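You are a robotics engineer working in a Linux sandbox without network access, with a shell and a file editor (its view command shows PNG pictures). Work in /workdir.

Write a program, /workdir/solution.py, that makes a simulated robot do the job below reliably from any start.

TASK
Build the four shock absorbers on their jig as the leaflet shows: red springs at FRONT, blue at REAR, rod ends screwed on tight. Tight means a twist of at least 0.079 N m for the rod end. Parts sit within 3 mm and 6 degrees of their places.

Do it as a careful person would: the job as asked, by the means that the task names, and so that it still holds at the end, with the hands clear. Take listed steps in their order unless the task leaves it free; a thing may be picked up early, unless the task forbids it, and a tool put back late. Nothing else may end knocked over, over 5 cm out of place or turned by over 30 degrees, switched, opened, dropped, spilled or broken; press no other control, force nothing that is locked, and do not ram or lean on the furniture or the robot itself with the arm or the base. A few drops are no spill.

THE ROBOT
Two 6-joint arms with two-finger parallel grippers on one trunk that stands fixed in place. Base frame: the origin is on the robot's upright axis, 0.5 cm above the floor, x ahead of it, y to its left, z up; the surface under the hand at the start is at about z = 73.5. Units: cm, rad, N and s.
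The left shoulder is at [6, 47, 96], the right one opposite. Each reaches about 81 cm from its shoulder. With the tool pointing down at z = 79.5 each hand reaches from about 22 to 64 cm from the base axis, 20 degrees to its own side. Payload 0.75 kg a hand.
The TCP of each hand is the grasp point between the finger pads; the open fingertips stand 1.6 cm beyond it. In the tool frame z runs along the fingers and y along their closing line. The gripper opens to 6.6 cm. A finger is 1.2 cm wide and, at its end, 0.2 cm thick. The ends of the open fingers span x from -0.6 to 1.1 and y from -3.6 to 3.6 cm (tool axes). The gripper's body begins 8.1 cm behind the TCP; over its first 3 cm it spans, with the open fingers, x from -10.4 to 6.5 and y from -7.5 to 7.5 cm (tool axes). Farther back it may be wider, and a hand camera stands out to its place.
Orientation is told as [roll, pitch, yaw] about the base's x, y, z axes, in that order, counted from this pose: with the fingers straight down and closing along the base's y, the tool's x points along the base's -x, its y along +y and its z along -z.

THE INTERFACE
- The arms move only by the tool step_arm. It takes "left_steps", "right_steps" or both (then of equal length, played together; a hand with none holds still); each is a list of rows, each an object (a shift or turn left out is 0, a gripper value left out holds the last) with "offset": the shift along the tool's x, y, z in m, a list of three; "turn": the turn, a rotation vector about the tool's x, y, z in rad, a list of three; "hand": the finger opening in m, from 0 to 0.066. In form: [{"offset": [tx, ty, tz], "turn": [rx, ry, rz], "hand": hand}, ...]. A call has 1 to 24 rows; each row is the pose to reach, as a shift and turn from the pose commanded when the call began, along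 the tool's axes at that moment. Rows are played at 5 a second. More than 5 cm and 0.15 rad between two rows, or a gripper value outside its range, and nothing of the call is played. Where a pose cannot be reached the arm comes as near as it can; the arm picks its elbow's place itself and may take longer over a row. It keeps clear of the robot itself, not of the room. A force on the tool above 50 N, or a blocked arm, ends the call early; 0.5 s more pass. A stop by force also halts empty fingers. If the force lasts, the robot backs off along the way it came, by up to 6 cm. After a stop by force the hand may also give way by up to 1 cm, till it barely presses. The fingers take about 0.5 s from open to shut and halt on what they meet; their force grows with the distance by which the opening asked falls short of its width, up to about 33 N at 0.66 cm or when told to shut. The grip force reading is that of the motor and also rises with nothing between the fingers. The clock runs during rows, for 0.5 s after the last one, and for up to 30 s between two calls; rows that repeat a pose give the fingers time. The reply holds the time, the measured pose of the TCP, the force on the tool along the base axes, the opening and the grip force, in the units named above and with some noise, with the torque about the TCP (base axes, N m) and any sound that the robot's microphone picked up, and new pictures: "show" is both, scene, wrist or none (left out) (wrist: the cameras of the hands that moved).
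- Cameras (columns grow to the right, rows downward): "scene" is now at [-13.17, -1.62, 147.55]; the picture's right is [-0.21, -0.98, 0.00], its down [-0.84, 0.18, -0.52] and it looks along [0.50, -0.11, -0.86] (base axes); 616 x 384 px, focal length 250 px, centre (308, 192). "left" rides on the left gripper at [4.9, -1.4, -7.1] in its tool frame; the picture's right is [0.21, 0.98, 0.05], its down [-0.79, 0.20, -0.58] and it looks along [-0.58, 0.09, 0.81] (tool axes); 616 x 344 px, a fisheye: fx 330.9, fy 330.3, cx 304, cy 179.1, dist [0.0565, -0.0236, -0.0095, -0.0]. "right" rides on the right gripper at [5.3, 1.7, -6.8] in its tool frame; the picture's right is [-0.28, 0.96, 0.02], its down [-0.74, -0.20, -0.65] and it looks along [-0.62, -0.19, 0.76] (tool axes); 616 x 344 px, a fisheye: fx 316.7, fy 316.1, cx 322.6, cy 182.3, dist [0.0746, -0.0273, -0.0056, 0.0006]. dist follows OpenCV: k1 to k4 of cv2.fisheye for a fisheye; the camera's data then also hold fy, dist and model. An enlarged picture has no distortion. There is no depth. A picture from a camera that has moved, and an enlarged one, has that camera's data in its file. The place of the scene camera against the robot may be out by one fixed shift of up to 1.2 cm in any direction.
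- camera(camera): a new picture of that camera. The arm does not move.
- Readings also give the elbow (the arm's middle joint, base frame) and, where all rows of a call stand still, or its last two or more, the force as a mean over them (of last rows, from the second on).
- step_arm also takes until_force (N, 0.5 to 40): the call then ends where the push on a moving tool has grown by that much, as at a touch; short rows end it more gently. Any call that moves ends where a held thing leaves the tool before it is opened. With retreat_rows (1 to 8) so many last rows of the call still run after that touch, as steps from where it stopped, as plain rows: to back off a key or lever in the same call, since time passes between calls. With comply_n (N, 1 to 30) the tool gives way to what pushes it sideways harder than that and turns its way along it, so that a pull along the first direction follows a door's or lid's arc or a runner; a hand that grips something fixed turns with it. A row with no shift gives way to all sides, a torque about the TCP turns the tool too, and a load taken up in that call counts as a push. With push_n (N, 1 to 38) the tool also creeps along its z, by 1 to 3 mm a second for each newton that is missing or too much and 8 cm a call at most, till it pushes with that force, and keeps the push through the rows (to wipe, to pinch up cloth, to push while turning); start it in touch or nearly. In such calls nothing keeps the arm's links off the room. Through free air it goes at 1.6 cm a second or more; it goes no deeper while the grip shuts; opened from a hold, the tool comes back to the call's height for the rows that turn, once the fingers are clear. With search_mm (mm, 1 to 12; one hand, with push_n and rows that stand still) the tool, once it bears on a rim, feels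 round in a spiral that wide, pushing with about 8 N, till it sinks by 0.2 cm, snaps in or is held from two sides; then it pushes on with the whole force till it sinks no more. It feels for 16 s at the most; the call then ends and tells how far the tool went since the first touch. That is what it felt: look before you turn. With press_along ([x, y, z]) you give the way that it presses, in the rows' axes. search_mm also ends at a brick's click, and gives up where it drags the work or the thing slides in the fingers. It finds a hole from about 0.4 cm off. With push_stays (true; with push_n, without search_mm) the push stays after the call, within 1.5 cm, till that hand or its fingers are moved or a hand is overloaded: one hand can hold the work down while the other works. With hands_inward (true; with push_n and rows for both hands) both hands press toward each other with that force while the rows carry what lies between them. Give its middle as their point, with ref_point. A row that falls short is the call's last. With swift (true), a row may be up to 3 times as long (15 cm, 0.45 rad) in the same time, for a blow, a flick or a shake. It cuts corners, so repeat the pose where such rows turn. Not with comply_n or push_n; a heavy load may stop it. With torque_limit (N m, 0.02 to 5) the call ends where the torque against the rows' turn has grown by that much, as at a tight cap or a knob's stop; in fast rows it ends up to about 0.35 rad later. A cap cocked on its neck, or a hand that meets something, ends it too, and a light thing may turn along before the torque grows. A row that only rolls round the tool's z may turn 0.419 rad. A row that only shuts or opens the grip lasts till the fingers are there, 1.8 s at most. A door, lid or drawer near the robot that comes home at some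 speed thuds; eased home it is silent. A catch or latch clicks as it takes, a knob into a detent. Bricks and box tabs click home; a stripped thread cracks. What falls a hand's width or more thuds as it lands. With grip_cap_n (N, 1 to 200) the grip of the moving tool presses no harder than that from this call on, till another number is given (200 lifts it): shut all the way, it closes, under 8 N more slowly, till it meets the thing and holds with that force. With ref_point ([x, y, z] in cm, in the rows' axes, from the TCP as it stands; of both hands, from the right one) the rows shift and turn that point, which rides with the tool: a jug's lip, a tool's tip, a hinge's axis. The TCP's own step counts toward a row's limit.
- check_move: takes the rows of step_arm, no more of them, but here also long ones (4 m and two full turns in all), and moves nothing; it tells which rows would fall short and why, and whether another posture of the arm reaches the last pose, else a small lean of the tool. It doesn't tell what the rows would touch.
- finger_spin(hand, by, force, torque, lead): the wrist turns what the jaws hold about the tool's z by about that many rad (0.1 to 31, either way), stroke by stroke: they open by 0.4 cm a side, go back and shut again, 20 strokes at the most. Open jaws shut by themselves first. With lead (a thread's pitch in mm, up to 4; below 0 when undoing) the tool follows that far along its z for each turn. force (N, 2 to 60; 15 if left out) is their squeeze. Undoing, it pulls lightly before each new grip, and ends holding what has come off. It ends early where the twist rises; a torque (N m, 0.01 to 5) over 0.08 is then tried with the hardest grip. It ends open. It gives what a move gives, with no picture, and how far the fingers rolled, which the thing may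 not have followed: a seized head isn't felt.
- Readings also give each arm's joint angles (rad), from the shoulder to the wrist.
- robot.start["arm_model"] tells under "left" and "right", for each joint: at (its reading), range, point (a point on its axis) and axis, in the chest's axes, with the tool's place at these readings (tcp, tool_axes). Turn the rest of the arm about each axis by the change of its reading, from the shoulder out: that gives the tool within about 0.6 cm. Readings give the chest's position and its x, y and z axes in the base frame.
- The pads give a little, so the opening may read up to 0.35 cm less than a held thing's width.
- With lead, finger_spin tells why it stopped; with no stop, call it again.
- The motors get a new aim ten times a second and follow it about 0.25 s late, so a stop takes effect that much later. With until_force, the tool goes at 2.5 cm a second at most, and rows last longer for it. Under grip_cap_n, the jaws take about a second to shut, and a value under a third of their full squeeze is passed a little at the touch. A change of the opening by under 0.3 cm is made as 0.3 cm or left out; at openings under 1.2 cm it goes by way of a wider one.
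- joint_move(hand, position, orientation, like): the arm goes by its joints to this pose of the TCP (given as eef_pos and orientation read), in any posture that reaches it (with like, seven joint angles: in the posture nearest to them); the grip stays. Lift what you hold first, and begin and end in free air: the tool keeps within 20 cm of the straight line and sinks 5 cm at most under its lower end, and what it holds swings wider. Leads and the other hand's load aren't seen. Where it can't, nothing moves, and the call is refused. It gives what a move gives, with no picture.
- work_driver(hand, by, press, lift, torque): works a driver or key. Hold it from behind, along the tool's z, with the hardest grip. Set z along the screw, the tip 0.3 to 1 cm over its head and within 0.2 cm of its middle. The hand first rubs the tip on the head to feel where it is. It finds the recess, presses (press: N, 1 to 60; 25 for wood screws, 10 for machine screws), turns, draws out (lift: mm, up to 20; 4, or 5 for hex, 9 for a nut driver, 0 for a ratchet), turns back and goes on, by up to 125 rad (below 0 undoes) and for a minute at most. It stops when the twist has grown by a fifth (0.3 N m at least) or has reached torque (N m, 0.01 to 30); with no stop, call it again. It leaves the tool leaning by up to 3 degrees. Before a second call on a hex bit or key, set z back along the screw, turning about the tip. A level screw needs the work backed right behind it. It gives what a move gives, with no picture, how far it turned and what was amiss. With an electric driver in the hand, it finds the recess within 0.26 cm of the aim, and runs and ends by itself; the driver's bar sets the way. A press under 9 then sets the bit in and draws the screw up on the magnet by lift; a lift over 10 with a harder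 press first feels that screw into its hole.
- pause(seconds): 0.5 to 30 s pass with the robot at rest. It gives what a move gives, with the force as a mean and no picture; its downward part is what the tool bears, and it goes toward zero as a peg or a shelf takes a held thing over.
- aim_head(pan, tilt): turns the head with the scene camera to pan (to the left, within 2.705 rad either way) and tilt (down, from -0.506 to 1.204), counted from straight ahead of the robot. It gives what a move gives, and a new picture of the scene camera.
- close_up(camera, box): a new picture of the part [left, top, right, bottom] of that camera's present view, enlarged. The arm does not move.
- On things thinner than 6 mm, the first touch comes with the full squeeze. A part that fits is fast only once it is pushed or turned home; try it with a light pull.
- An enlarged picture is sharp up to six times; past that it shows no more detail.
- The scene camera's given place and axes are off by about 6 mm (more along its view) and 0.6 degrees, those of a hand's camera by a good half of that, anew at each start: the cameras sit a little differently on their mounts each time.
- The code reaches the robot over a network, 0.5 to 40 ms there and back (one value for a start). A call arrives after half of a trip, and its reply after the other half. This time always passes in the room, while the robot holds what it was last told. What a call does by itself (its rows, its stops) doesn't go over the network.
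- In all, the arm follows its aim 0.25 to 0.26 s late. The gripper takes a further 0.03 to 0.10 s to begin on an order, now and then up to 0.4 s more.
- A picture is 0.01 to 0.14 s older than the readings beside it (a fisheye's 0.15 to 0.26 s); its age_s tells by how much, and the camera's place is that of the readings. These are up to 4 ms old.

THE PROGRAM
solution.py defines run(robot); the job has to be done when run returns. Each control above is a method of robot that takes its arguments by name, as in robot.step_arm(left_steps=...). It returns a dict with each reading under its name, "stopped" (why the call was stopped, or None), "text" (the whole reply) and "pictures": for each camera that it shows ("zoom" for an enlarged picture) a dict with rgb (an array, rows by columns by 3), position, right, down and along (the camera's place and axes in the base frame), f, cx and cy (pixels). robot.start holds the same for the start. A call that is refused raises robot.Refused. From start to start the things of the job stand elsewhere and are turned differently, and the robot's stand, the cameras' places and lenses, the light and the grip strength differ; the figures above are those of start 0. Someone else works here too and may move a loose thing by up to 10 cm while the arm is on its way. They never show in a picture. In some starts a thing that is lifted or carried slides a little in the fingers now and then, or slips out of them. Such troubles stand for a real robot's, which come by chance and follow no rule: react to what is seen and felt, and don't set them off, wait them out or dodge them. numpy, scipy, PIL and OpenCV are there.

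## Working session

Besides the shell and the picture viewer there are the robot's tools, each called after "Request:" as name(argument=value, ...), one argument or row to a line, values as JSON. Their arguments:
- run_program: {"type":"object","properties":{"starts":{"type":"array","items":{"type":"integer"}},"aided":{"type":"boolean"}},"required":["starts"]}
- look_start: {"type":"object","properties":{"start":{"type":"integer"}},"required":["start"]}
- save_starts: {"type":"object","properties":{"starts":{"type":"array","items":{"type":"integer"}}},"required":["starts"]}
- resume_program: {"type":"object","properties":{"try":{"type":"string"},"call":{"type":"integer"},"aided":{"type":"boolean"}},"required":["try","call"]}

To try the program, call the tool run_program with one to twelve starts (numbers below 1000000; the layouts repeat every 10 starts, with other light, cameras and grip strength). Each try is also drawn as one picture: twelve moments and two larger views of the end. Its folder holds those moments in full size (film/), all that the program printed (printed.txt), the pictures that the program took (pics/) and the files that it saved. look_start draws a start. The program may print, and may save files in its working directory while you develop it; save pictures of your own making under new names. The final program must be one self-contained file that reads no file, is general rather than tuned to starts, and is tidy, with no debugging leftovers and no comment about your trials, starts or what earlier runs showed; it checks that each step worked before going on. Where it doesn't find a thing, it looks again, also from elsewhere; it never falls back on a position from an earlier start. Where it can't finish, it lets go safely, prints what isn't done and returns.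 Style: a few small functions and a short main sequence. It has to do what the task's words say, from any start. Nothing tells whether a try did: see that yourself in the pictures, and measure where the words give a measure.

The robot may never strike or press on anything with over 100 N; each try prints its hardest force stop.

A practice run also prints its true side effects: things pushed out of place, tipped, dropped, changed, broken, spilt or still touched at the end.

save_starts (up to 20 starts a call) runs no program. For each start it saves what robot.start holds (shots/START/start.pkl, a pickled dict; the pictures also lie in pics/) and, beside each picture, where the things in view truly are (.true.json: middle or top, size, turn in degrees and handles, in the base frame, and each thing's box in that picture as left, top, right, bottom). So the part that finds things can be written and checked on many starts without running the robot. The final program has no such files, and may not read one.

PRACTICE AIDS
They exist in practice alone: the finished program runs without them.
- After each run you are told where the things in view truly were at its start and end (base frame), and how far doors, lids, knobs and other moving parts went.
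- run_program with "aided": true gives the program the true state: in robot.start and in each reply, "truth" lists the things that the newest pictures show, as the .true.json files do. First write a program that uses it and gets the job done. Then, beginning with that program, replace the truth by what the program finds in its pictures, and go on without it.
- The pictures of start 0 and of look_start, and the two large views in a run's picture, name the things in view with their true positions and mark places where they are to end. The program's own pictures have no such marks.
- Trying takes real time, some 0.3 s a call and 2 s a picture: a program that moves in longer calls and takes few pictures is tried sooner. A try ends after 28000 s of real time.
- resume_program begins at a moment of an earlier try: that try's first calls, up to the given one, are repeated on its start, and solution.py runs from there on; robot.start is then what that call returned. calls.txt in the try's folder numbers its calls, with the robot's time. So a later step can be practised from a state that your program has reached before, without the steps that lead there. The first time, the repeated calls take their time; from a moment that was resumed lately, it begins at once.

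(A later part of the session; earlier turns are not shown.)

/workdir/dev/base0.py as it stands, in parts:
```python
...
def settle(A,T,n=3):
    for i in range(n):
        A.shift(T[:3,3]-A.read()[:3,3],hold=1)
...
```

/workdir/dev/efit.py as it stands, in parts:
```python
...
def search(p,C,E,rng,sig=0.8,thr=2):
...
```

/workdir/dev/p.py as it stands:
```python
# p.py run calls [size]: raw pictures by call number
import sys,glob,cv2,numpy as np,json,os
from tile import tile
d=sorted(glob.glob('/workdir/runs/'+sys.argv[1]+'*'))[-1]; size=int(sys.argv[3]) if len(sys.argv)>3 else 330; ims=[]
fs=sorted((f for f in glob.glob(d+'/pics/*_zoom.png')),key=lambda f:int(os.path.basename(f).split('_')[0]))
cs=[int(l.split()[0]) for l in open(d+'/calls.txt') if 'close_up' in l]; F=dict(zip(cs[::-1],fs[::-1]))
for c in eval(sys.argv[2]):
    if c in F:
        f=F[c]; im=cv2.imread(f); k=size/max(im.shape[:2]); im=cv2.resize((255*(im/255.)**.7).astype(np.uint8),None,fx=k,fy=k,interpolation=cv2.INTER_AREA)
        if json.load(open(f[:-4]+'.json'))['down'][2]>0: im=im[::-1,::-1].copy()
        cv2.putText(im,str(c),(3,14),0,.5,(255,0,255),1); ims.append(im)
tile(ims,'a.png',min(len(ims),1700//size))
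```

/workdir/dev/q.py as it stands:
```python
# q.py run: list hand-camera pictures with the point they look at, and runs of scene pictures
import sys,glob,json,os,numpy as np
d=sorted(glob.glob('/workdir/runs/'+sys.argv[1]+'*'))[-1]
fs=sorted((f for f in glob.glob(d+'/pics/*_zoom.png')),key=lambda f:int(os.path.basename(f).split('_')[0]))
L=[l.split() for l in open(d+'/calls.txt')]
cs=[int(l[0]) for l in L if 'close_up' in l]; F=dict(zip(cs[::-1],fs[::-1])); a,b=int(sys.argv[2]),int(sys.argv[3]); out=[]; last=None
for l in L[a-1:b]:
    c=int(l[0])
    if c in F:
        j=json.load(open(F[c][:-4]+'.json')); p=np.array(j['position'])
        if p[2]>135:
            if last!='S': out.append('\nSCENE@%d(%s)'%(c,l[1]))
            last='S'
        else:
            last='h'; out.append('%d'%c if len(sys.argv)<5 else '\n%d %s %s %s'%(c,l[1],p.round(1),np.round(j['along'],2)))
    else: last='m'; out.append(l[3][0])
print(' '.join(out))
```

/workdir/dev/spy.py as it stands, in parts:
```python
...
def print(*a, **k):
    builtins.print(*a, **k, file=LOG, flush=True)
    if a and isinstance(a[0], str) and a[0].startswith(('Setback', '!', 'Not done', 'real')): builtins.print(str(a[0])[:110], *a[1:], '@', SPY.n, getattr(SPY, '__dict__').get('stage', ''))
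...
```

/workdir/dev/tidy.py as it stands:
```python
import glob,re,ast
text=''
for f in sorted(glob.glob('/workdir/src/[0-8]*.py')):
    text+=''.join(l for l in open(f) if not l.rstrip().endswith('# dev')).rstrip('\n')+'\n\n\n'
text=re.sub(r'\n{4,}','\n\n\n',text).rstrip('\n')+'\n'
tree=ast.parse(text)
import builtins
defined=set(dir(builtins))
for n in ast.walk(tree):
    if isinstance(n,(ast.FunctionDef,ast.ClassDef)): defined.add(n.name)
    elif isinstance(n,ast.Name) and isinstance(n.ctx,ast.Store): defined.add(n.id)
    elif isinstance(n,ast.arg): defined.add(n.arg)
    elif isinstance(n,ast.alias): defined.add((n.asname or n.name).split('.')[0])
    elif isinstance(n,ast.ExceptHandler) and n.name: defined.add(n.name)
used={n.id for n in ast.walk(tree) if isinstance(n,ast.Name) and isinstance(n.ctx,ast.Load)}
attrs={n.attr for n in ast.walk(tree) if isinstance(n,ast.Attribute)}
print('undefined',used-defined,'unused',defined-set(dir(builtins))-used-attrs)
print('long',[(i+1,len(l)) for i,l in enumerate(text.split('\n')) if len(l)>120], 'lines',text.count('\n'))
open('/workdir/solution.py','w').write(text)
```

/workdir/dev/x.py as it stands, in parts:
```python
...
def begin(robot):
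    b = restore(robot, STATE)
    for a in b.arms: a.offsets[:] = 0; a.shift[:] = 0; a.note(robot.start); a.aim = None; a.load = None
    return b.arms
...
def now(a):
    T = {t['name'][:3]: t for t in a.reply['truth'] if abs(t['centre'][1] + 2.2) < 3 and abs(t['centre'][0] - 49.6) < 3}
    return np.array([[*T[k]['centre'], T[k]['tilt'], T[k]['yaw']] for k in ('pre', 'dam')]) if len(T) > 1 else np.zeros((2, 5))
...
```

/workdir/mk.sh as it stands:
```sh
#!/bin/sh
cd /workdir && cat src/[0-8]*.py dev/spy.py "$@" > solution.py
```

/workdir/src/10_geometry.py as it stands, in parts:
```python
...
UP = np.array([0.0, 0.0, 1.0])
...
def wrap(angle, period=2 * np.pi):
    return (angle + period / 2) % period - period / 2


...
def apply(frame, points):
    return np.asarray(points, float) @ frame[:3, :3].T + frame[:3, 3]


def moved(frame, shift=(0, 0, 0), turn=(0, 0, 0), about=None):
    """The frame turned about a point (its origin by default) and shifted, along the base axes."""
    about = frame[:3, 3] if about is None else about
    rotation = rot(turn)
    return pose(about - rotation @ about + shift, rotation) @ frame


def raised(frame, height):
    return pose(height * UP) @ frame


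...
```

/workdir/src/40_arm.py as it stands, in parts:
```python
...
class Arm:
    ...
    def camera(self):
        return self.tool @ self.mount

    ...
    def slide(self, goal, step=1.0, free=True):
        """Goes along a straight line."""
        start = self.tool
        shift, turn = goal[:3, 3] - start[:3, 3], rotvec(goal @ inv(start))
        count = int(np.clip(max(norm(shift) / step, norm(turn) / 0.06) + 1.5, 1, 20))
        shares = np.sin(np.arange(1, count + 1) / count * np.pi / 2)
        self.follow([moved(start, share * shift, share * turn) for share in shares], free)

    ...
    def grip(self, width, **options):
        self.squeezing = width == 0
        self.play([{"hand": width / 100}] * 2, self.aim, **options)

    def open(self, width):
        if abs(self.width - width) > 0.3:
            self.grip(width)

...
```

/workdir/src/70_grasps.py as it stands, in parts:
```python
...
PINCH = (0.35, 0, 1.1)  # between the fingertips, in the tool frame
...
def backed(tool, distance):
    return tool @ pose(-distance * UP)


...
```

```bash
cd /workdir && python3 - <<'EOF'
import glob,re,collections
D=collections.defaultdict(list)
for f in sorted(glob.glob('runs/0[2-5]*/log.txt')):
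    down=None;mode='none'
    for l in open(f):
        m=re.match(r'  down (\S+) \[(.*)\]',l)
        if m:
            z=float(m[2].split()[-1])
            if m[1]!='wiggle': slide=float(m[1])
            down=slide+z;mode='none'
        if l.startswith('  pinch'): mode='pinch' if float(l.split()[-2])>.15 else 'none'
        if l.startswith('  cover'): mode='cover'; down=slide+float(re.search(r'\[(.*)\]',l)[1].split()[-1])
        if l.startswith('seat collar') and down is not None:
            share=float(l.split(']')[1].split()[0]); D[mode].append((round(down,2),'!'*(share<.4))); down=None
for k,v in D.items(): print(k,len(v),' '.join('%g%s'%x for x in sorted(v)))
EOF
cat > dev/m7.py <<'EOF'
LIMIT=420
def main(robot):
    L, R = begin(robot); t0 = R.tool; rng = np.random.default_rng(0)
    L.grip(1.74); L.slide(backed(L.tool, 8)); robot.camera(camera='right')
    for k in range(60):
        R.slide(moved(t0, (*rng.normal(0, .12, 2), .7), rng.uniform(0, .08) * UP, about=apply(t0, PINCH)), 1.5, free=False); a = now(R)
        R.grip(4.4); b = now(R)
        builtins.print('%d:%d' % (10 * (a[0, 2] - 78.25), wrap((b - a)[0, 4], 360)), end=' ')
        if abs(b[1, 2] - 81.2) > .15 or b[1, 3] > 6 or b[0, 2] > 78.45: return builtins.print('JUMP', k, a, b)
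        R.slide(raised(t0, -.45), 1.5, free=False)
        R.grip(0, grip_cap_n=200)
EOF
./mk.sh dev/state.py dev/x.py dev/m7.py
```

```text
none 83 -0.29 -0.02! -0.01 0.01 0.02 0.02 0.02 0.03 0.04 0.07 0.19 0.19 0.21 0.22 0.24 0.25 0.26! 0.28! 0.29 0.29 0.29 0.3 0.31 0.32 0.32 0.32 0.33 0.33 0.34 0.35 0.35 0.36 0.36 0.36 0.38 0.38 0.38 0.38 0.38 0.38 0.4 0.4! 0.41 0.41 0.41 0.41 0.42 0.42 0.42 0.43 0.43 0.44 0.45 0.45 0.45 0.46 0.46 0.46 0.47 0.47 0.47 0.48 0.48 0.49 0.51 0.52 0.53 0.53 0.53 0.58 0.58 0.6! 0.61 0.61! 0.62 0.62 0.67 0.72 0.74 0.75 0.75 0.76! 0.96
pinch 116 0.24 0.24 0.25 0.25 0.27 0.28 0.29 0.29 0.29 0.29 0.3 0.31 0.32 0.32 0.33 0.34 0.34 0.35 0.35 0.35 0.36 0.36 0.37 0.38 0.38 0.38 0.39 0.4 0.4 0.41 0.41 0.41 0.42 0.42 0.43 0.43 0.44 0.44 0.44 0.44 0.44 0.45 0.46 0.46 0.46 0.46 0.46 0.47 0.48 0.48 0.49 0.49 0.49 0.49 0.5 0.5 0.5 0.5 0.5 0.51 0.51 0.52 0.52 0.52 0.52 0.52 0.53 0.53 0.54 0.54 0.54 0.55 0.57 0.57 0.57 0.57 0.57 0.58 0.58 0.59 0.59 0.59 0.6 0.6 0.61 0.61 0.62 0.64 0.65 0.66 0.68 0.69 0.72 0.73 0.76 0.79 2.73 2.79 2.8 2.83 2.85 2.89 2.91 2.93 2.93 2.98 2.99 3 3 3.06 3.06 3.07 3.11 3.17 3.33 3.34
cover 19 -1.84 -1.69 -1.57 -1.13 -1 -0.98 -0.94 -0.94 -0.91 -0.89 -0.76 -0.75 -0.71 -0.7 -0.7 -0.69 -0.67 -0.62 -0.49
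```

Request:
resume_program(
  try="058_start84",
  call=419,
  aided=true,
)

```text
start 84: the program ran to its end; ended at 614 s after 51 calls; force stops 0; side effects: none; picture: runs/068_start84/film.png
truly, at the start (base frame, cm): damper middle [46.4, 26.2, 81.0], turned -148.0 degrees; preload collar middle [42.4, -47.5, 75.0], turned -163.0 degrees; red coil spring middle [60.0, -0.5, 77.7], turned 88.0 degrees; yellow spring cup middle [41.5, -10.1, 75.2], turned -71.0 degrees; damper middle [53.1, 24.4, 81.0], turned 30.0 degrees; preload collar middle [67.4, -32.4, 75.0], turned 88.0 degrees; red coil spring middle [67.6, 9.9, 77.7], turned -71.0 degrees; yellow spring cup middle [58.8, -9.1, 75.2], turned 66.0 degrees; damper middle [44.6, 19.6, 81.0], turned -49.0 degrees; preload collar middle [64.0, -23.0, 75.0], turned -86.0 degrees; blue coil spring middle [53.6, 33.4, 77.7], turned 132.0 degrees; yellow spring cup middle [52.9, -45.7, 75.2], turned 170.0 degrees; damper middle [51.3, 17.8, 81.0], turned -15.0 degrees; preload collar middle [31.0, -29.6, 75.0], turned 132.0 degrees; blue coil spring middle [59.6, 5.1, 77.7], turned -71.0 degrees; yellow spring cup middle [57.0, -34.8, 75.2], turned -15.0 degrees
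truly, at the end (base frame, cm): damper middle [49.9, 5.4, 81.2], turned -93.0 degrees; preload collar middle [42.4, -47.5, 75.0], turned -163.0 degrees; red coil spring middle [34.0, 0.3, 77.7], turned 35.0 degrees; yellow spring cup middle [41.5, -10.1, 75.2], turned -71.0 degrees; damper middle [49.2, -17.1, 81.2], turned -92.0 degrees; preload collar middle [62.8, -1.5, 76.0], turned 18.0 degrees; yellow spring cup middle [30.0, -3.5, 75.2], turned 36.0 degrees; damper middle [49.4, -9.6, 81.2], turned -92.0 degrees; preload collar middle [64.0, -23.0, 75.0], turned -86.0 degrees; blue coil spring middle [53.6, 33.4, 77.7], turned 132.0 degrees; yellow spring cup middle [52.9, -45.7, 75.2], turned 170.0 degrees; damper middle [63.4, -3.3, 76.0], turned -162.0 degrees; preload collar middle [31.0, -29.6, 75.0], turned 132.0 degrees; blue coil spring middle [59.6, 5.1, 77.7], turned -71.0 degrees; yellow spring cup middle [57.0, -34.8, 75.2], turned -15.0 degrees; bleeding block middle [48.8, 22.0, 75.6], turned -105.0 degrees
12:1 13:0 12:-1 13:1 11:0 12:0 11:-2 12:0 10:1 13:-1 11:0 -782:0 JUMP 11 [[0. 0. 0. 0. 0.]
 [0. 0. 0. 0. 0.]] [[0. 0. 0. 0. 0.]
 [0. 0. 0. 0. 0.]]
real time 50 cpu 1 sim 614 @ 200
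```

```bash
cd /workdir && for f in runs/0[2-4]*/log.txt; do awk -v f=$f '/^  down/{d=$0} /^seat collar/{split($0,a,"]"); split(a[2],b," "); if(b[1]<0.4&&d!=""){print f, d, $0; getline; print "     ->", substr($0,1,100)}; d=""}' $f; done
cat > dev/m7.py <<'EOF'
LIMIT=420
def main(robot):
    L, R = begin(robot); t0 = R.tool; rng = np.random.default_rng(5)
    L.grip(1.74); L.slide(backed(L.tool, 8)); robot.camera(camera='right')
    for k in range(60):
        R.slide(moved(t0, (*rng.normal(0, .12, 2), .8), rng.uniform(0, .12) * UP, about=apply(t0, PINCH)), 1.5, free=False); a = now(R)
        R.grip(4.4); b = now(R)
        builtins.print('%d:%d' % (10 * (a[0, 2] - 78.25), b[0, 4]), end=' ')
        if abs(b[1, 2] - 81.2) > .15 or b[1, 3] > 6 or b[0, 2] > 78.45: return builtins.print('JUMP', k, c, d, w, a, b)
        R.slide(raised(t0, -.45), 1.5, free=False); c = now(R)
        R.grip(0, grip_cap_n=200); d = now(R); w = R.width
EOF
./mk.sh dev/state.py dev/x.py dev/m7.py
```

```text
runs/032_start3/log.txt   down 0.6 [0.07 0.1  0.01] seat collar 3 [-0.05 -0.05 -0.27] 0.34 0.26 544
     -> -- red spring 1 try 0 call 544 t 660
runs/036_start41/log.txt   down 0.6 [-0.06 -0.07 -0.32] seat collar 1 [-0.33 -0.08  0.27] 0.26 0.26 319
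     -> Setback: the collar does not show in its seat
runs/036_start44/log.txt   down 0.6 [-0.11 -0.04 -0.34] seat collar 1 [ 0.05 -0.01  0.15] 0.37 0.37 363
     -> Setback: the collar does not show in its seat
runs/048_start19/log.txt   down 0.6 [ 0.09 -0.07  0.  ] seat collar 2 [-0.21  0.2   3.87] 0.37 0.28 291
     -> seat collar 2 [-0.11 -0.48 -0.37] 0.36 0.36 299
```

Request:
resume_program(
  try="058_start84",
  call=419,
  aided=true,
)

```text
start 84: the program ran to its end; ended at 578 s after 23 calls; force stops 0; side effects: sk damper3 is still touched; picture: runs/069_start84/film.png
truly, at the start (base frame, cm): damper middle [46.4, 26.2, 81.0], turned -148.0 degrees; preload collar middle [42.4, -47.5, 75.0], turned -163.0 degrees; red coil spring middle [60.0, -0.5, 77.7], turned 88.0 degrees; yellow spring cup middle [41.5, -10.1, 75.2], turned -71.0 degrees; damper middle [53.1, 24.4, 81.0], turned 30.0 degrees; preload collar middle [67.4, -32.4, 75.0], turned 88.0 degrees; red coil spring middle [67.6, 9.9, 77.7], turned -71.0 degrees; yellow spring cup middle [58.8, -9.1, 75.2], turned 66.0 degrees; damper middle [44.6, 19.6, 81.0], turned -49.0 degrees; preload collar middle [64.0, -23.0, 75.0], turned -86.0 degrees; blue coil spring middle [53.6, 33.4, 77.7], turned 132.0 degrees; yellow spring cup middle [52.9, -45.7, 75.2], turned 170.0 degrees; damper middle [51.3, 17.8, 81.0], turned -15.0 degrees; preload collar middle [31.0, -29.6, 75.0], turned 132.0 degrees; blue coil spring middle [59.6, 5.1, 77.7], turned -71.0 degrees; yellow spring cup middle [57.0, -34.8, 75.2], turned -15.0 degrees
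truly, at the end (base frame, cm): damper middle [49.9, 5.4, 81.2], turned -93.0 degrees; preload collar middle [42.4, -47.5, 75.0], turned -163.0 degrees; red coil spring middle [34.0, 0.3, 77.7], turned 35.0 degrees; yellow spring cup middle [41.5, -10.1, 75.2], turned -71.0 degrees; damper middle [49.2, -17.1, 81.2], turned -92.0 degrees; preload collar middle [48.5, -2.8, 79.0], turned -138.0 degrees; red coil spring middle [67.6, 9.9, 77.7], turned -71.0 degrees; yellow spring cup middle [30.0, -3.5, 75.2], turned 36.0 degrees; damper middle [49.4, -9.6, 81.2], turned -92.0 degrees; preload collar middle [64.0, -23.0, 75.0], turned -86.0 degrees; blue coil spring middle [53.6, 33.4, 77.7], turned 132.0 degrees; yellow spring cup middle [52.9, -45.7, 75.2], turned 170.0 degrees; damper middle [47.3, -4.0, 81.3], turned -72.0 degrees; preload collar middle [31.0, -29.6, 75.0], turned 132.0 degrees; blue coil spring middle [59.6, 5.1, 77.7], turned -71.0 degrees; yellow spring cup middle [57.0, -34.8, 75.2], turned -15.0 degrees
14:148 14:151 14:148 12:149 11:-138 JUMP 4 [[ 49.6  -2.1  78.3   0.  149. ]
 [ 49.6  -2.1  81.2   0.  -91. ]] [[ 49.6  -2.1  78.4   0.  149. ]
 [ 49.6  -2.1  81.2   0.  -91. ]] 2.91 [[ 49.6  -1.8  79.4   0.  155. ]
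 [ 49.5  -1.7  81.3   5.  -92. ]] [[  48.5   -2.8   79.    37.  -138. ]
 [  47.3   -4.    81.3   37.   -72. ]]
real time 25 cpu 1 sim 578 @ 172
```

```bash
cd /workdir && cat > dev/m7.py <<'EOF'
LIMIT=420
def main(robot):
    L, R = begin(robot); t0 = R.tool; l0 = L.tool; rng = np.random.default_rng(5); robot.camera(camera='right')
    for deep in (1.0, 0):
        L.grip(1.74); L.settle(backed(l0, -deep)); L.grip(0, grip_cap_n=12); builtins.print('\npinch', L.width, (L.tool - l0)[:3, 3])
        for k in range(24):
            R.slide(moved(t0, (*rng.normal(0, .12, 2), -.9), rng.uniform(0, .1) * UP, about=apply(t0, PINCH)), 1.5, free=False); a = now(R)
            R.grip(4.4); b = now(R)
            builtins.print('%d,%d:%d' % (10 * (a[0, 2] - 78.25), a[1, 3], wrap((b - a)[0, 4], 360)), end=' ')
            if k % 2: L.grip(1.74); b = now(L); L.grip(0)
            if abs(b[1, 2] - 81.2) > .25 or b[1, 3] > 8 or L.width < .2: return builtins.print('JUMP', k, L.width, a, b)
            R.grip(0, grip_cap_n=200)
EOF
./mk.sh dev/state.py dev/x.py dev/m7.py; cd dev; python3 p.py 058_start88 '[816,818,822,828,830,831,833,834,838,839,846,971,973,974,978,979,987]' 280; python3 q.py 058_start88 815 990 v | grep '\['
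```

```text
816 1053.2 [27.8  0.4 86.3] [ 0.73 -0.51 -0.46] s 
818 1055.4 [29.3 -0.5 83.1] [ 0.73 -0.51 -0.46] s s s 
822 1060.2 [30.3 -1.1 83.4] [ 0.72 -0.52 -0.45] j j j j p 
828 1069.0 [ 43.3 -15.9  93.6] [ 0.58  0.67 -0.47] s 
830 1070.8 [31.   2.3 88.7] [ 0.89 -0.45 -0.  ] 
831 1071.4 [ 43.3 -15.6  92.8] [ 0.57  0.68 -0.46] s 
833 1075.8 [31.   2.3 88.7] [ 0.89 -0.45 -0.  ] 
834 1076.2 [ 42.9 -15.4  84.2] [0.61 0.69 0.4 ] s s s 
838 1080.0 [31.   2.3 88.7] [ 0.89 -0.45 -0.  ] 
839 1080.5 [ 42.8 -15.4  82.9] [0.61 0.69 0.4 ] p p s j j p 
846 1093.6 [34.3  2.4 87. ] [ 0.84 -0.52 -0.15] j j j j j j p p j j j j j j p 
862 1116.1 [34.5  2.4 87.2] [ 0.84 -0.52 -0.15] p p p p j j j j j j p p j j j j j j p 
882 1154.2 [34.4  2.4 87. ] [ 0.84 -0.52 -0.15] p p j j j j j j p p p p j j j j j j p 
902 1193.1 [34.4  2.4 87. ] [ 0.84 -0.52 -0.15] j j j j j j p p j j j j j j p 
918 1215.7 [34.4  2.3 87.1] [ 0.84 -0.53 -0.15] j j j j j j p p j j j j j j p 
934 1238.2 [34.3  2.5 87. ] [ 0.84 -0.52 -0.15] p p p p j j j j j j p p j j j j j j p 
954 1278.5 [34.4  2.5 86.9] [ 0.84 -0.52 -0.15] p p j j j j j j p p p p j j j p 
971 1313.2 [42.8  3.6 86. ] [0.93 0.12 0.36] s 
973 1314.9 [51.7 25.4 88.7] [ 0.08 -1.    0.  ] 
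974 1315.3 [42.9  3.6 85. ] [0.93 0.12 0.35] s s s 
978 1319.3 [51.7 25.4 88.7] [ 0.08 -1.    0.  ] 
979 1319.8 [43.1  3.3 84.6] [0.94 0.13 0.33] p p j j j j p 
987 1329.9 [35.4 15.6 87.1] [ 0.84 -0.52 -0.15] p p p
```

Request:
resume_program(
  try="058_start84",
  call=419,
  aided=true,
)

```text
start 84: the program ran to its end; ended at 846 s after 204 calls; force stops 0; side effects: sk collar1 is still touched; sk damper3 is still touched; picture: runs/070_start84/film.png
truly, at the start (base frame, cm): damper middle [46.4, 26.2, 81.0], turned -148.0 degrees; preload collar middle [42.4, -47.5, 75.0], turned -163.0 degrees; red coil spring middle [60.0, -0.5, 77.7], turned 88.0 degrees; yellow spring cup middle [41.5, -10.1, 75.2], turned -71.0 degrees; damper middle [53.1, 24.4, 81.0], turned 30.0 degrees; preload collar middle [67.4, -32.4, 75.0], turned 88.0 degrees; red coil spring middle [67.6, 9.9, 77.7], turned -71.0 degrees; yellow spring cup middle [58.8, -9.1, 75.2], turned 66.0 degrees; damper middle [44.6, 19.6, 81.0], turned -49.0 degrees; preload collar middle [64.0, -23.0, 75.0], turned -86.0 degrees; blue coil spring middle [53.6, 33.4, 77.7], turned 132.0 degrees; yellow spring cup middle [52.9, -45.7, 75.2], turned 170.0 degrees; damper middle [51.3, 17.8, 81.0], turned -15.0 degrees; preload collar middle [31.0, -29.6, 75.0], turned 132.0 degrees; blue coil spring middle [59.6, 5.1, 77.7], turned -71.0 degrees; yellow spring cup middle [57.0, -34.8, 75.2], turned -15.0 degrees
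truly, at the end (base frame, cm): damper middle [49.9, 5.4, 81.2], turned -93.0 degrees; preload collar middle [42.4, -47.5, 75.0], turned -163.0 degrees; red coil spring middle [34.0, 0.3, 77.7], turned 35.0 degrees; yellow spring cup middle [41.5, -10.1, 75.2], turned -71.0 degrees; damper middle [49.2, -17.1, 81.2], turned -92.0 degrees; preload collar middle [49.6, -2.1, 78.4], turned 154.0 degrees; yellow spring cup middle [30.0, -3.5, 75.2], turned 36.0 degrees; damper middle [49.4, -9.6, 81.2], turned -92.0 degrees; preload collar middle [64.0, -23.0, 75.0], turned -86.0 degrees; blue coil spring middle [53.6, 33.4, 77.7], turned 132.0 degrees; yellow spring cup middle [52.9, -45.7, 75.2], turned 170.0 degrees; damper middle [49.7, -2.1, 81.2], turned -91.0 degrees; preload collar middle [31.0, -29.6, 75.0], turned 132.0 degrees; blue coil spring middle [59.6, 5.1, 77.7], turned -71.0 degrees; yellow spring cup middle [57.0, -34.8, 75.2], turned -15.0 degrees; bleeding block middle [48.8, 22.0, 75.6], turned -105.0 degrees

pinch 0.34 [-0.09 -0.89 -0.41]
1,1:0 1,2:0 1,1:-1 1,1:0 1,1:0 1,1:-1 1,0:0 1,0:0 1,1:1 1,1:-1 1,1:0 1,1:0 1,0:0 1,0:0 1,0:-1 1,0:0 1,0:-1 1,0:0 1,0:0 1,0:0 1,0:0 1,0:0 1,0:0 1,0:-1 
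pinch 0.34 [ 0.    0.02 -0.04]
1,0:0 1,1:0 1,1:-1 1,0:0 1,0:0 0,0:0 1,0:0 1,0:0 0,0:0 1,0:0 1,0:-1 0,0:0 1,0:0 1,0:0 1,0:0 1,0:-1 1,0:0 1,0:0 0,0:0 1,0:0 0,0:0 1,0:0 1,0:0 0,0:0 real time 313 cpu 1 sim 846 @ 353
```

View /workdir/dev/a.png

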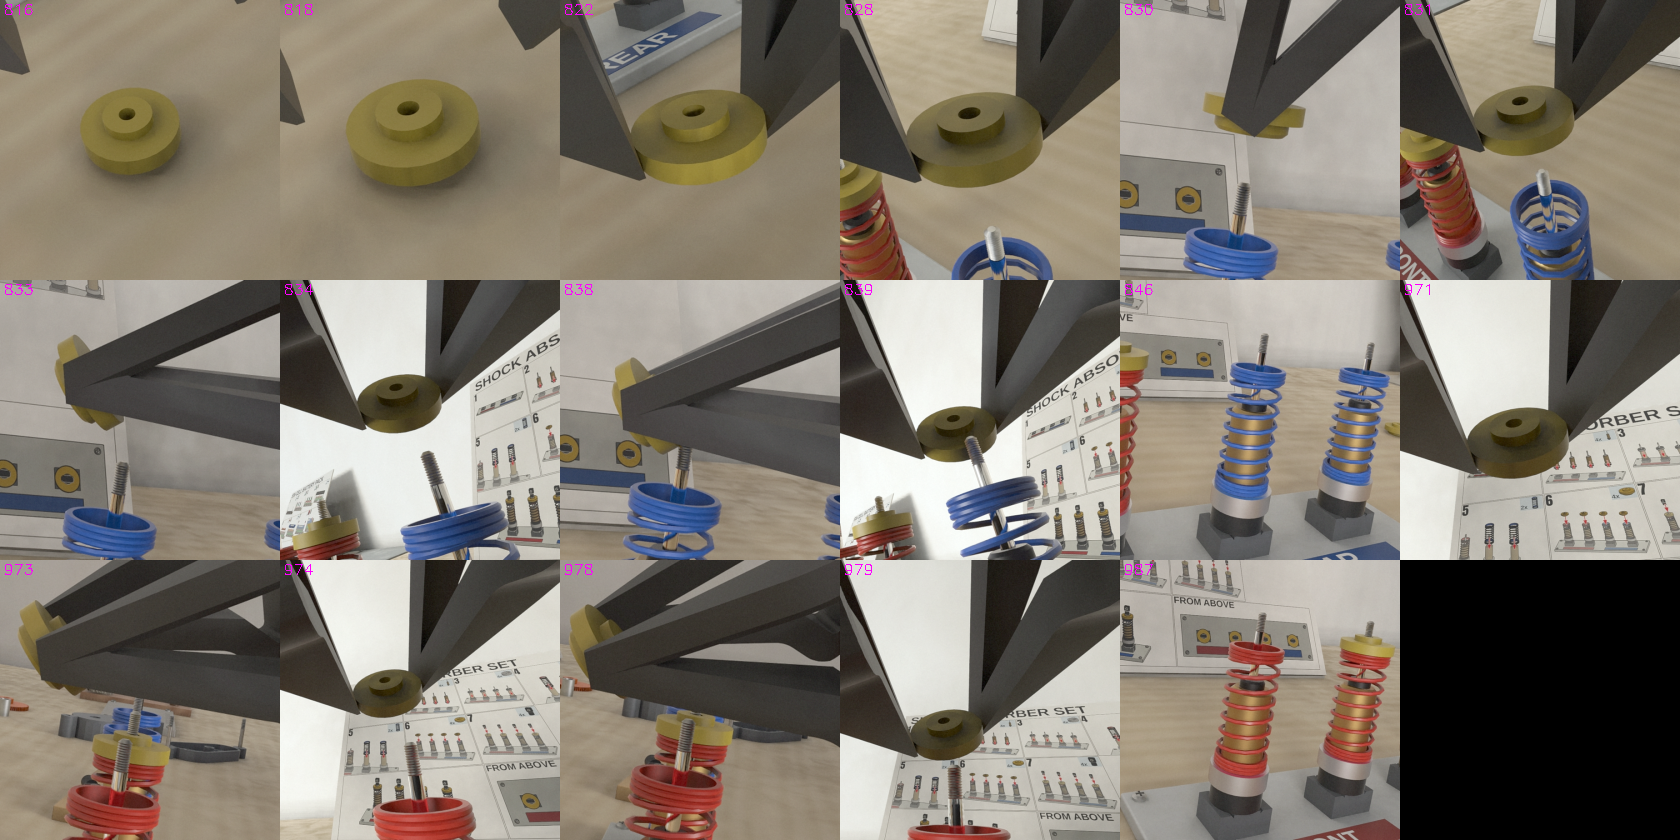

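```bash
cd /workdir; ls; wc -l src/*; python3 dev/tidy.py; ls -la solution.py; cmp solution.py dev/tidy_058.py
```

```text
bak_028
bak_035
bak_046
dev
log.txt
mk.sh
pics
runs
shots
solution.py
src
start0
   101 src/10_geometry.py
   188 src/20_shapes.py
   174 src/30_vision.py
   238 src/40_arm.py
   117 src/50_calibration.py
   188 src/55_survey.py
   134 src/60_bench.py
   117 src/70_grasps.py
   307 src/75_handling.py
   369 src/78_fitting.py
   281 src/80_job.py
  2214 total
undefined set() unused {'_', '__init__', 'run'}
long [] lines 2169
-rw-r--r-- 1 agent agent 107091 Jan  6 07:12 solution.py
```

```bash
cd /workdir; cat src/75*
```

```text
# ---------------------------------------------------------------- taking, leaving and passing parts

def look_at(arm, thing, radius):
    return arm.look(thing.middle, max(0.45 * thing.shape.height, 1.6) * thing.scale + radius + 0.4)


def expect(found, share):
    if share < FAIRLY:
        raise Setback(f"the {found.shape.name} is not where it was expected")
    return found


def drawn_toward(found, expected, camera, share):
    """The find, moved along the line of sight by a share of the way to the expected distance."""
    ray = unit(found.middle - camera[:3, 3])
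    return found.shifted(share * ray * (ray @ (expected.middle - found.middle)))


def sight(arm, thing, radius, others=()):
    """The thing where this hand camera sees it. The distance that the picture tells is trusted only in part."""
    lean = 0.05 if thing.shape is ROD else 0.002
    turn = 0.1 if thing.shape is ROD_END or np.sin(tilt(thing.pose)) > 0.5 else 0.0005
    found = expect(*look_at(arm, thing, radius).find(thing, radius, [arm.fingers, *others], 0.6 * radius,
                                                     sigma=(1, 1, 1, lean, lean, turn), centre=thing.middle))
    if thing.shape is ROD:
        found = thing.shifted(found.point(ROD.height) - thing.point(ROD.height))
    return drawn_toward(found, thing, arm.camera, 0.3)


def find_resting(bench, view, part, others):
    """The part as it rests or leans in a view from close by, and its score."""
    colours, fits = Colours(view), []

    def fitted(guess, play):
        guess, _ = view.find(guess, 0.3, others, 1, sigma=(0.5, 0.5, 0.5, play, play, 0.15), centre=guess.middle)
        guess, share = view.fit(guess, others, 8, (0.5, 0.5, 0.5, play, play, 0.15), guess.middle)
        return guess, colours.score(guess, share)

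    for rests, play in (USUAL_RESTS[part.shape], 0.03), (LEANING_RESTS, 0.15):
        guesses = guesses_at(bench, view, part.shape, view.project(part.middle), resting_poses(part.shape, rests))
        guesses = best_first((guess, colours.score(guess, share)) for guess, share in best_first(guesses)[:200])
        fits += [fitted(guess, play) for guess, _ in guesses[:15]]
        fits += [fitted(guess.at(moved(guess.pose, turn=turn, about=guess.middle)), play)
                 for guess, _ in best_first(fits)[:3] for turn in np.r_[np.eye(3), -np.eye(3)] * (play, play, 0.15)]
        if best_first(fits)[0][1] > LEAST_SCORES[part.shape] + 0.25:
            break
    return best_first(fits)[0]


def examine(bench, part):
    """Looks at a loose rod end from close by, as the overview is too coarse to tell how it lies."""
    arm = min(bench.arms, key=lambda arm: norm(arm.shoulder - part.middle))
    bench.watch(arm, part.middle, (heading(arm.shoulder - part.middle), 0.7, 18), [bench.other(arm).posture])
    view = look_at(arm, part, 2)
    found, score = find_resting(bench, view, part, [arm.fingers])
    rec("examine", view=pack(view), thing=pt(part), found=pt(found), share=score, cam=arm.side)  # dev
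    print("examine", part.middle, found.middle - part.middle, np.degrees([tilt(part.pose), tilt(found.pose), norm(rotvec(inv(part.pose) @ found.pose))]).round(), round(score, 2), SPY.n)  # dev
    bench.loose.remove(part)
    bench.loose += distinct([(found, score)], bench.parts(), LEAST_SCORES[ROD_END] - 0.1)
    bench.examined.append(found)
    return found


def find_held(view, part, radius, others, may_tilt=True):
    """The held part as the view shows it. It counts as tilted in the fingers only if that fits clearly better."""
    straight, share = view.find(part, radius, others, sigma=(0.2, 0.2, 0.2, 0.0005, 0.0005, 0.005), centre=part.middle)
    tilted, better = view.fit(straight, others, 16, (0.1, 0.1, 0.1, 0.1, 0.1, 0.05), straight.middle)
    return (tilted, better) if may_tilt and better > share + 0.12 / part.shape.height else (straight, share)


def check_grip(arm):
    if arm.width < SHUT:
        name, arm.load = arm.load.shape.name, None
        raise Setback(f"the {name} is not in the {arm.side} hand")


def find_between(view, part, fingers):
    """The held part wherever it has slid or swung to between the fingers, and how well it shows."""
    axes, pinch = fingers.pose[:3, :3], apply(fingers.pose, PINCH)
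    hinges = np.array([axes[:, 1], np.cross(axes[:, 1], part.pose[:3, 2])])
    part = part.shifted(axes[:, 1] * (axes[:, 1] @ part.pose[:3, :2] @ apply(inv(part.pose), pinch)[:2]))

    def fits(reach, swings, leans, play):
        shifts = grid(span(reach, 0.1), [0], span(reach, 0.1)) @ axes.T
        guesses = best_first(view.best_shift(part.at(moved(part.pose, turn=turn, about=pinch)), shifts, 4, [fingers])
                             for turn in grid(swings, leans) @ hinges)
        return [view.fit(guess, [fingers], 8, (0.2, 0.2, 0.2, play, play, 0.01), pinch) for guess, _ in guesses[:8]]

    def merit(fit):
        change = fit[0].pose @ inv(part.pose)
        return (fit[1] - 0.08 * norm(apply(change, pinch) - pinch)
                - min(4 * norm(rotvec(change)), 0.12) / part.shape.height - 0.1 * norm(rotvec(change)))

    far = 0.8 + 0.2 * part.shape.height
    slid = fits(0.3, [0], [0], 0.0005) + fits(far, [0], [0], 0.0005)
    swung = fits(0.4, span(0.2, 0.05), span(0.1, 0.05), 0.04) + fits(far, np.sinh(span(3, 0.25)) / 7, [0], 0.04)
    return max(slid + swung, key=merit)


def inspect_load(arm):
    """Finds how the part sits in the fingers."""
    check_grip(arm)
    view = look_at(arm, arm.held, 0.8)
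    held, share = find_between(view, arm.held, arm.fingers)
    rec("load", view=pack(view), thing=pt(arm.held), found=pt(held), share=share, cam=arm.side, others=[pt(arm.fingers)])  # dev
    if norm(held.middle - arm.held.middle) > .2 or tilt(inv(held.pose) @ arm.held.pose) > .04 or share < .5: print("  load moved", held.middle - arm.held.middle, np.degrees(tilt(inv(held.pose) @ arm.held.pose)).round(), round(share, 2), SPY.n)  # dev
    if share > FAINTLY:
        arm.hold(held)


def within_reach(arm, tool):
    """The pose, swung about the fingertips as little as the arm needs to reach it."""
    for angles in sorted(grid(span(0.25, 0.05), span(0.15, 0.05)), key=norm):
        frame = moved(tool, turn=angles @ [tool[:3, 1], UP], about=apply(tool, PINCH))
        if all(arm.inverse(backed(frame, distance), arm.posture) is not None for distance in (2.5, 1, -0.1)):
            return frame
    return tool


def come_up(bench, arm, thing, tool, others=()):
    """Brings the hand to a pose by the thing, looking at the thing on the way. Returns the thing as it was seen."""
    hand = inv(thing.pose) @ tool
    bench.go(arm, backed(tool, 6))
    arm.rest()
    thing = sight(arm, thing, 1.6, others)
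    for distance in (2.5, 1.5, 1):
        arm.slide(backed(within_reach(arm, thing.pose @ hand), distance))
        before, thing = thing, sight(arm, thing, 0.8, others)
        if norm(thing.middle - before.middle) < 0.25:
            break
        print("  sight moved", thing.middle - before.middle, SPY.n)  # dev
    arm.settle(within_reach(arm, thing.pose @ hand))
    return thing


def take(bench, arm, part, grasp, others=()):
    arm.open(opening(part))
    first = part  # dev
    part = come_up(bench, arm, part, hand_at(part, *grasp), others)
    miss = (arm.tool - hand_at(part, *grasp))[:3, 3]  # dev
    arm.grip(0, grip_cap_n=200)
    print("take", arm.side, part.shape.name, np.degrees(grasp[:2]).round(), grasp[2], part.middle, "off", part.middle - first.middle, "miss", miss, arm.width, "q2 %.2f" % arm.posture[2], SPY.n)  # dev
    arm.hold(part)
    check_grip(arm)


def headroom(bench, part):
    """How far the part has to rise to be clear of the stack that it is on."""
    tips = [stack[0].point(ROD_TIP + 1.5) - part.point(0) for stack in bench.stacks if stack]
    return max((tip[2] for tip in tips if norm(tip[:2]) < 3), default=0)


def pick(bench, arm, part, grasp):
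    try:
        take(bench, arm, part, grasp)
        bench.loose = [other for other in bench.loose if other is not part]
        arm.slide(raised(arm.tool, max(headroom(bench, part), 3)))
        inspect_load(arm)
    except Setback:
        bench.tried_grasps.append(hand_at(part, *grasp))
        bench.doubted.append(part)
        raise


def leave(arm, part, distance=4):
    """Lets go of the part and backs away from it."""
    arm.load = None
    arm.grip(opening(part))
    arm.slide(backed(arm.tool, distance), 1.5)


def free_spots(bench, radius):
    """Places on the table with so much room round them, the handiest first."""
    obstacles = np.vstack([thing.balls for thing in bench.things()])
    places = sorted(grid(np.arange(26, 47, 4), span(24, 4), [bench.table]), key=lambda place: norm(place[:2] - (34, 0)))
    return [place for place in places
            if bench.on_top(place - (radius - 1.5, 0, 0)) and gap(np.array([[*place, radius]]), obstacles) > 0]


def placings(bench, arm, place, angle):
    """Costs and poses for putting the held part down at the place so tilted, with the fingers closing level."""
    part, room = arm.load, bench.room(arm, opening(arm.load), bench.things())
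    for flip, turn in grid([0, np.pi] if angle else [0], AZIMUTHS):
        frame = resting_pose(part.shape, angle, flip - heading(inv(part.pose)[:, 1]), turn)
        frame = pose(place + frame[:3, 3] * bench.scale - part.at(frame).middle * (1, 1, 0), frame[:3, :3])
        yield strain(arm, room, approach(carrying(arm, frame))), frame


def plan_station(bench, arm, wishes, angle=0):
    """The cost and the pose for putting the held part on a free spot so tilted, to be taken up again as wished."""
    spots, options = free_spots(bench, 3.5), [(np.inf, None)]
    for place in spots[:20:5] if angle else spots:
        choices = cheaper_than(least(options)[0], placings(bench, arm, place, angle))[:24 if angle else 1]
        if choices:
            parts = [arm.load.at(frame) for cost, frame in choices if cost < choices[0][0] + 0.3][::2]
            cost, _, part, _ = plan_fetch(bench, parts, wishes)
            options.append((choices[0][0] + cost, part and part.pose))
        if least(options)[0] < min(wish.min() for wish in wishes.values()) + 0.1 * len(options):
            break
    return least(options)


def put_down(bench, arm, frame):
    bench.go(arm, raised(carrying(arm, frame), 3))
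    arm.rest()
    inspect_load(arm)
    arm.settle(raised(carrying(arm, frame), 0.5))
    arm.slide(raised(carrying(arm, frame), -0.25), 0.25, free=False)
    print("put down", arm.side, frame[:3, 3], (arm.held.pose - frame)[:3, 3], SPY.n)  # dev
    part = arm.load.at(moved(frame, (arm.held.pose - frame)[:3, 3] * (1, 1, 0)))
    leave(arm, part)
    sight(arm, part, 0.8)
    bench.loose.append(part.seen_as(ROD_END, ON_ITS_FACE) if part.shape is LYING_ROD_END else part)


def set_aside(bench, arm):
    """Puts the held part on a free spot, as nearly in a way that it can rest as the grasp allows."""
    shape, options = arm.load.shape, [(np.inf, None)]
    tilts = [1.63] if shape is DAMPER else [0, FLAT, np.pi, 0.4, 2.7, 1.2, 2.2]
    for place, rank in itertools.product(free_spots(bench, 3 + 0.3 * shape.height)[:12:4], range(len(tilts))):
        options += [(cost + rank, frame) for cost, frame in placings(bench, arm, place, tilts[rank])]
    if least(options)[1] is None:
        raise Setback(f"there is no place for the {shape.name}")
    put_down(bench, arm, least(options)[1])


def meeting_place(bench):
    return np.array([34, -2, bench.table + 13])


def offers(bench, arm):
    """Costs and poses for holding out the part between the arms, best upright."""
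    room, place = bench.room(arm, opening(arm.load), bench.things(), arm.load), meeting_place(bench)
    tools = [carrying(arm, pose(place, rot_z(turn))) for turn in AZIMUTHS]
    tools += [spun(pose(place + 3 * UP, leaning(np.pi - turn * arm.outward, lean)), roll)
              for turn, lean, roll in grid([0.6, 1.2, 1.8], [0.5, 1, 1.5], span(1.6, 0.8))]
    costs = [(strain(arm, room, [tool, backed(tool, 7)]) + 0.3 * (1 + tool[1, 2] * arm.outward)
              + 0.5 * tilt(tool @ arm.load.pose), tool) for tool in tools if tool[1, 2] * arm.outward < 0]
    return cheaper_than(WORST, costs)


def watch_load(view, arm, shift, others=()):
    """The held part, how well it shows and the fingers, in a view of the other hand's camera."""
    shift = shift + view.offset([arm.held.shifted(shift), arm.fingers.shifted(shift)], 1.5, others)
    expected, fingers = arm.held.shifted(shift), arm.fingers.shifted(shift)
    held, share = find_held(view, expected, 0.4, [fingers, *others])
    if share < CLEARLY:
        slid, better = find_between(view, expected, fingers)
        held, share = (slid, better) if better > max(share + 0.1, CLEARLY) else (held, share)
    if share > CLEARLY:
        arm.hold(drawn_toward(held, expected, view.camera, 1).shifted(-shift))
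    return held, share, fingers


def find_eye(view, damper, others):
    """The damper's eye, whichever way it is turned, and how well it shows."""
    eye, sigma = Thing(EYE, damper.pose, damper.scale), (0.5, 0.5, 0.5, 0.02, 0.02, 0.15)
    guesses = [eye.at(spun(eye.pose, turn)) for turn in AZIMUTHS[:12:4]]
    eye, _ = best_first(view.find(guess, 2, others, 0.6, sigma=sigma) for guess in guesses)[0]
    return best_first(view.fit(eye.at(spun(eye.pose, turn)), others, 5, sigma) for turn in AZIMUTHS[:12])[0]


def sight_eye(arm, camera):
    """Has the other hand's camera tell which way the eye of the held damper is turned."""
    view = camera.look(arm.held.point(1.5), 3.2)
    _, _, fingers = watch_load(view, arm, np.zeros(3))
    eye, share = find_eye(view, arm.held, [fingers])
    turn = wrap(heading((inv(arm.held.pose) @ eye.pose)[:, 0]), np.pi)
    rec("eye", view=pack(view), found=pt(eye), share=share, cam=camera.side)  # dev
    print("  eye", np.degrees(turn).round(), round(share, 2), SPY.n)  # dev
    if share > FAINTLY:
        arm.load = arm.load.at(spun(arm.load.pose, turn))


def read_eye(bench, arm):
    """Shows the held damper's eye to the other hand."""
    other, choices = bench.other(arm), offers(bench, arm)
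    if choices:
        bench.go(arm, choices[0][1])
    bench.watch(other, arm.held.point(1), (heading(other.shoulder - arm.held.middle), 0.0, 21), [arm.posture])
    inspect_load(arm)
    sight_eye(arm, other)


def plan_hand_over(bench, giver, wishes):
    """The cost, the giver's pose and the taker's grasp for passing the part through the air."""
    taker, best = bench.other(giver), (np.inf, None, None)
    for cost, tool in offers(bench, giver):
        part = giver.load.at(tool @ giver.load.pose)
        hands = [giver.body(giver.inverse(tool), width) for width in (giver.width, opening(part))]
        room = bench.room(taker, opening(part), bench.things() + hands)
        for height in PINCHES[part.shape]:
            more, grasp = plan_pick(taker, room, part, height, wishes[taker, height] + cost, best[0])
            best = least([best, (more, tool, grasp)])
    return best


def hand_over(bench, giver, tool, grasp):
    taker = bench.other(giver)
    bench.go(giver, tool)
    giver.rest()
    inspect_load(giver)
    take(bench, taker, giver.held, grasp, [giver.fingers])
    leave(giver, giver.load, 7)
    inspect_load(taker)
```

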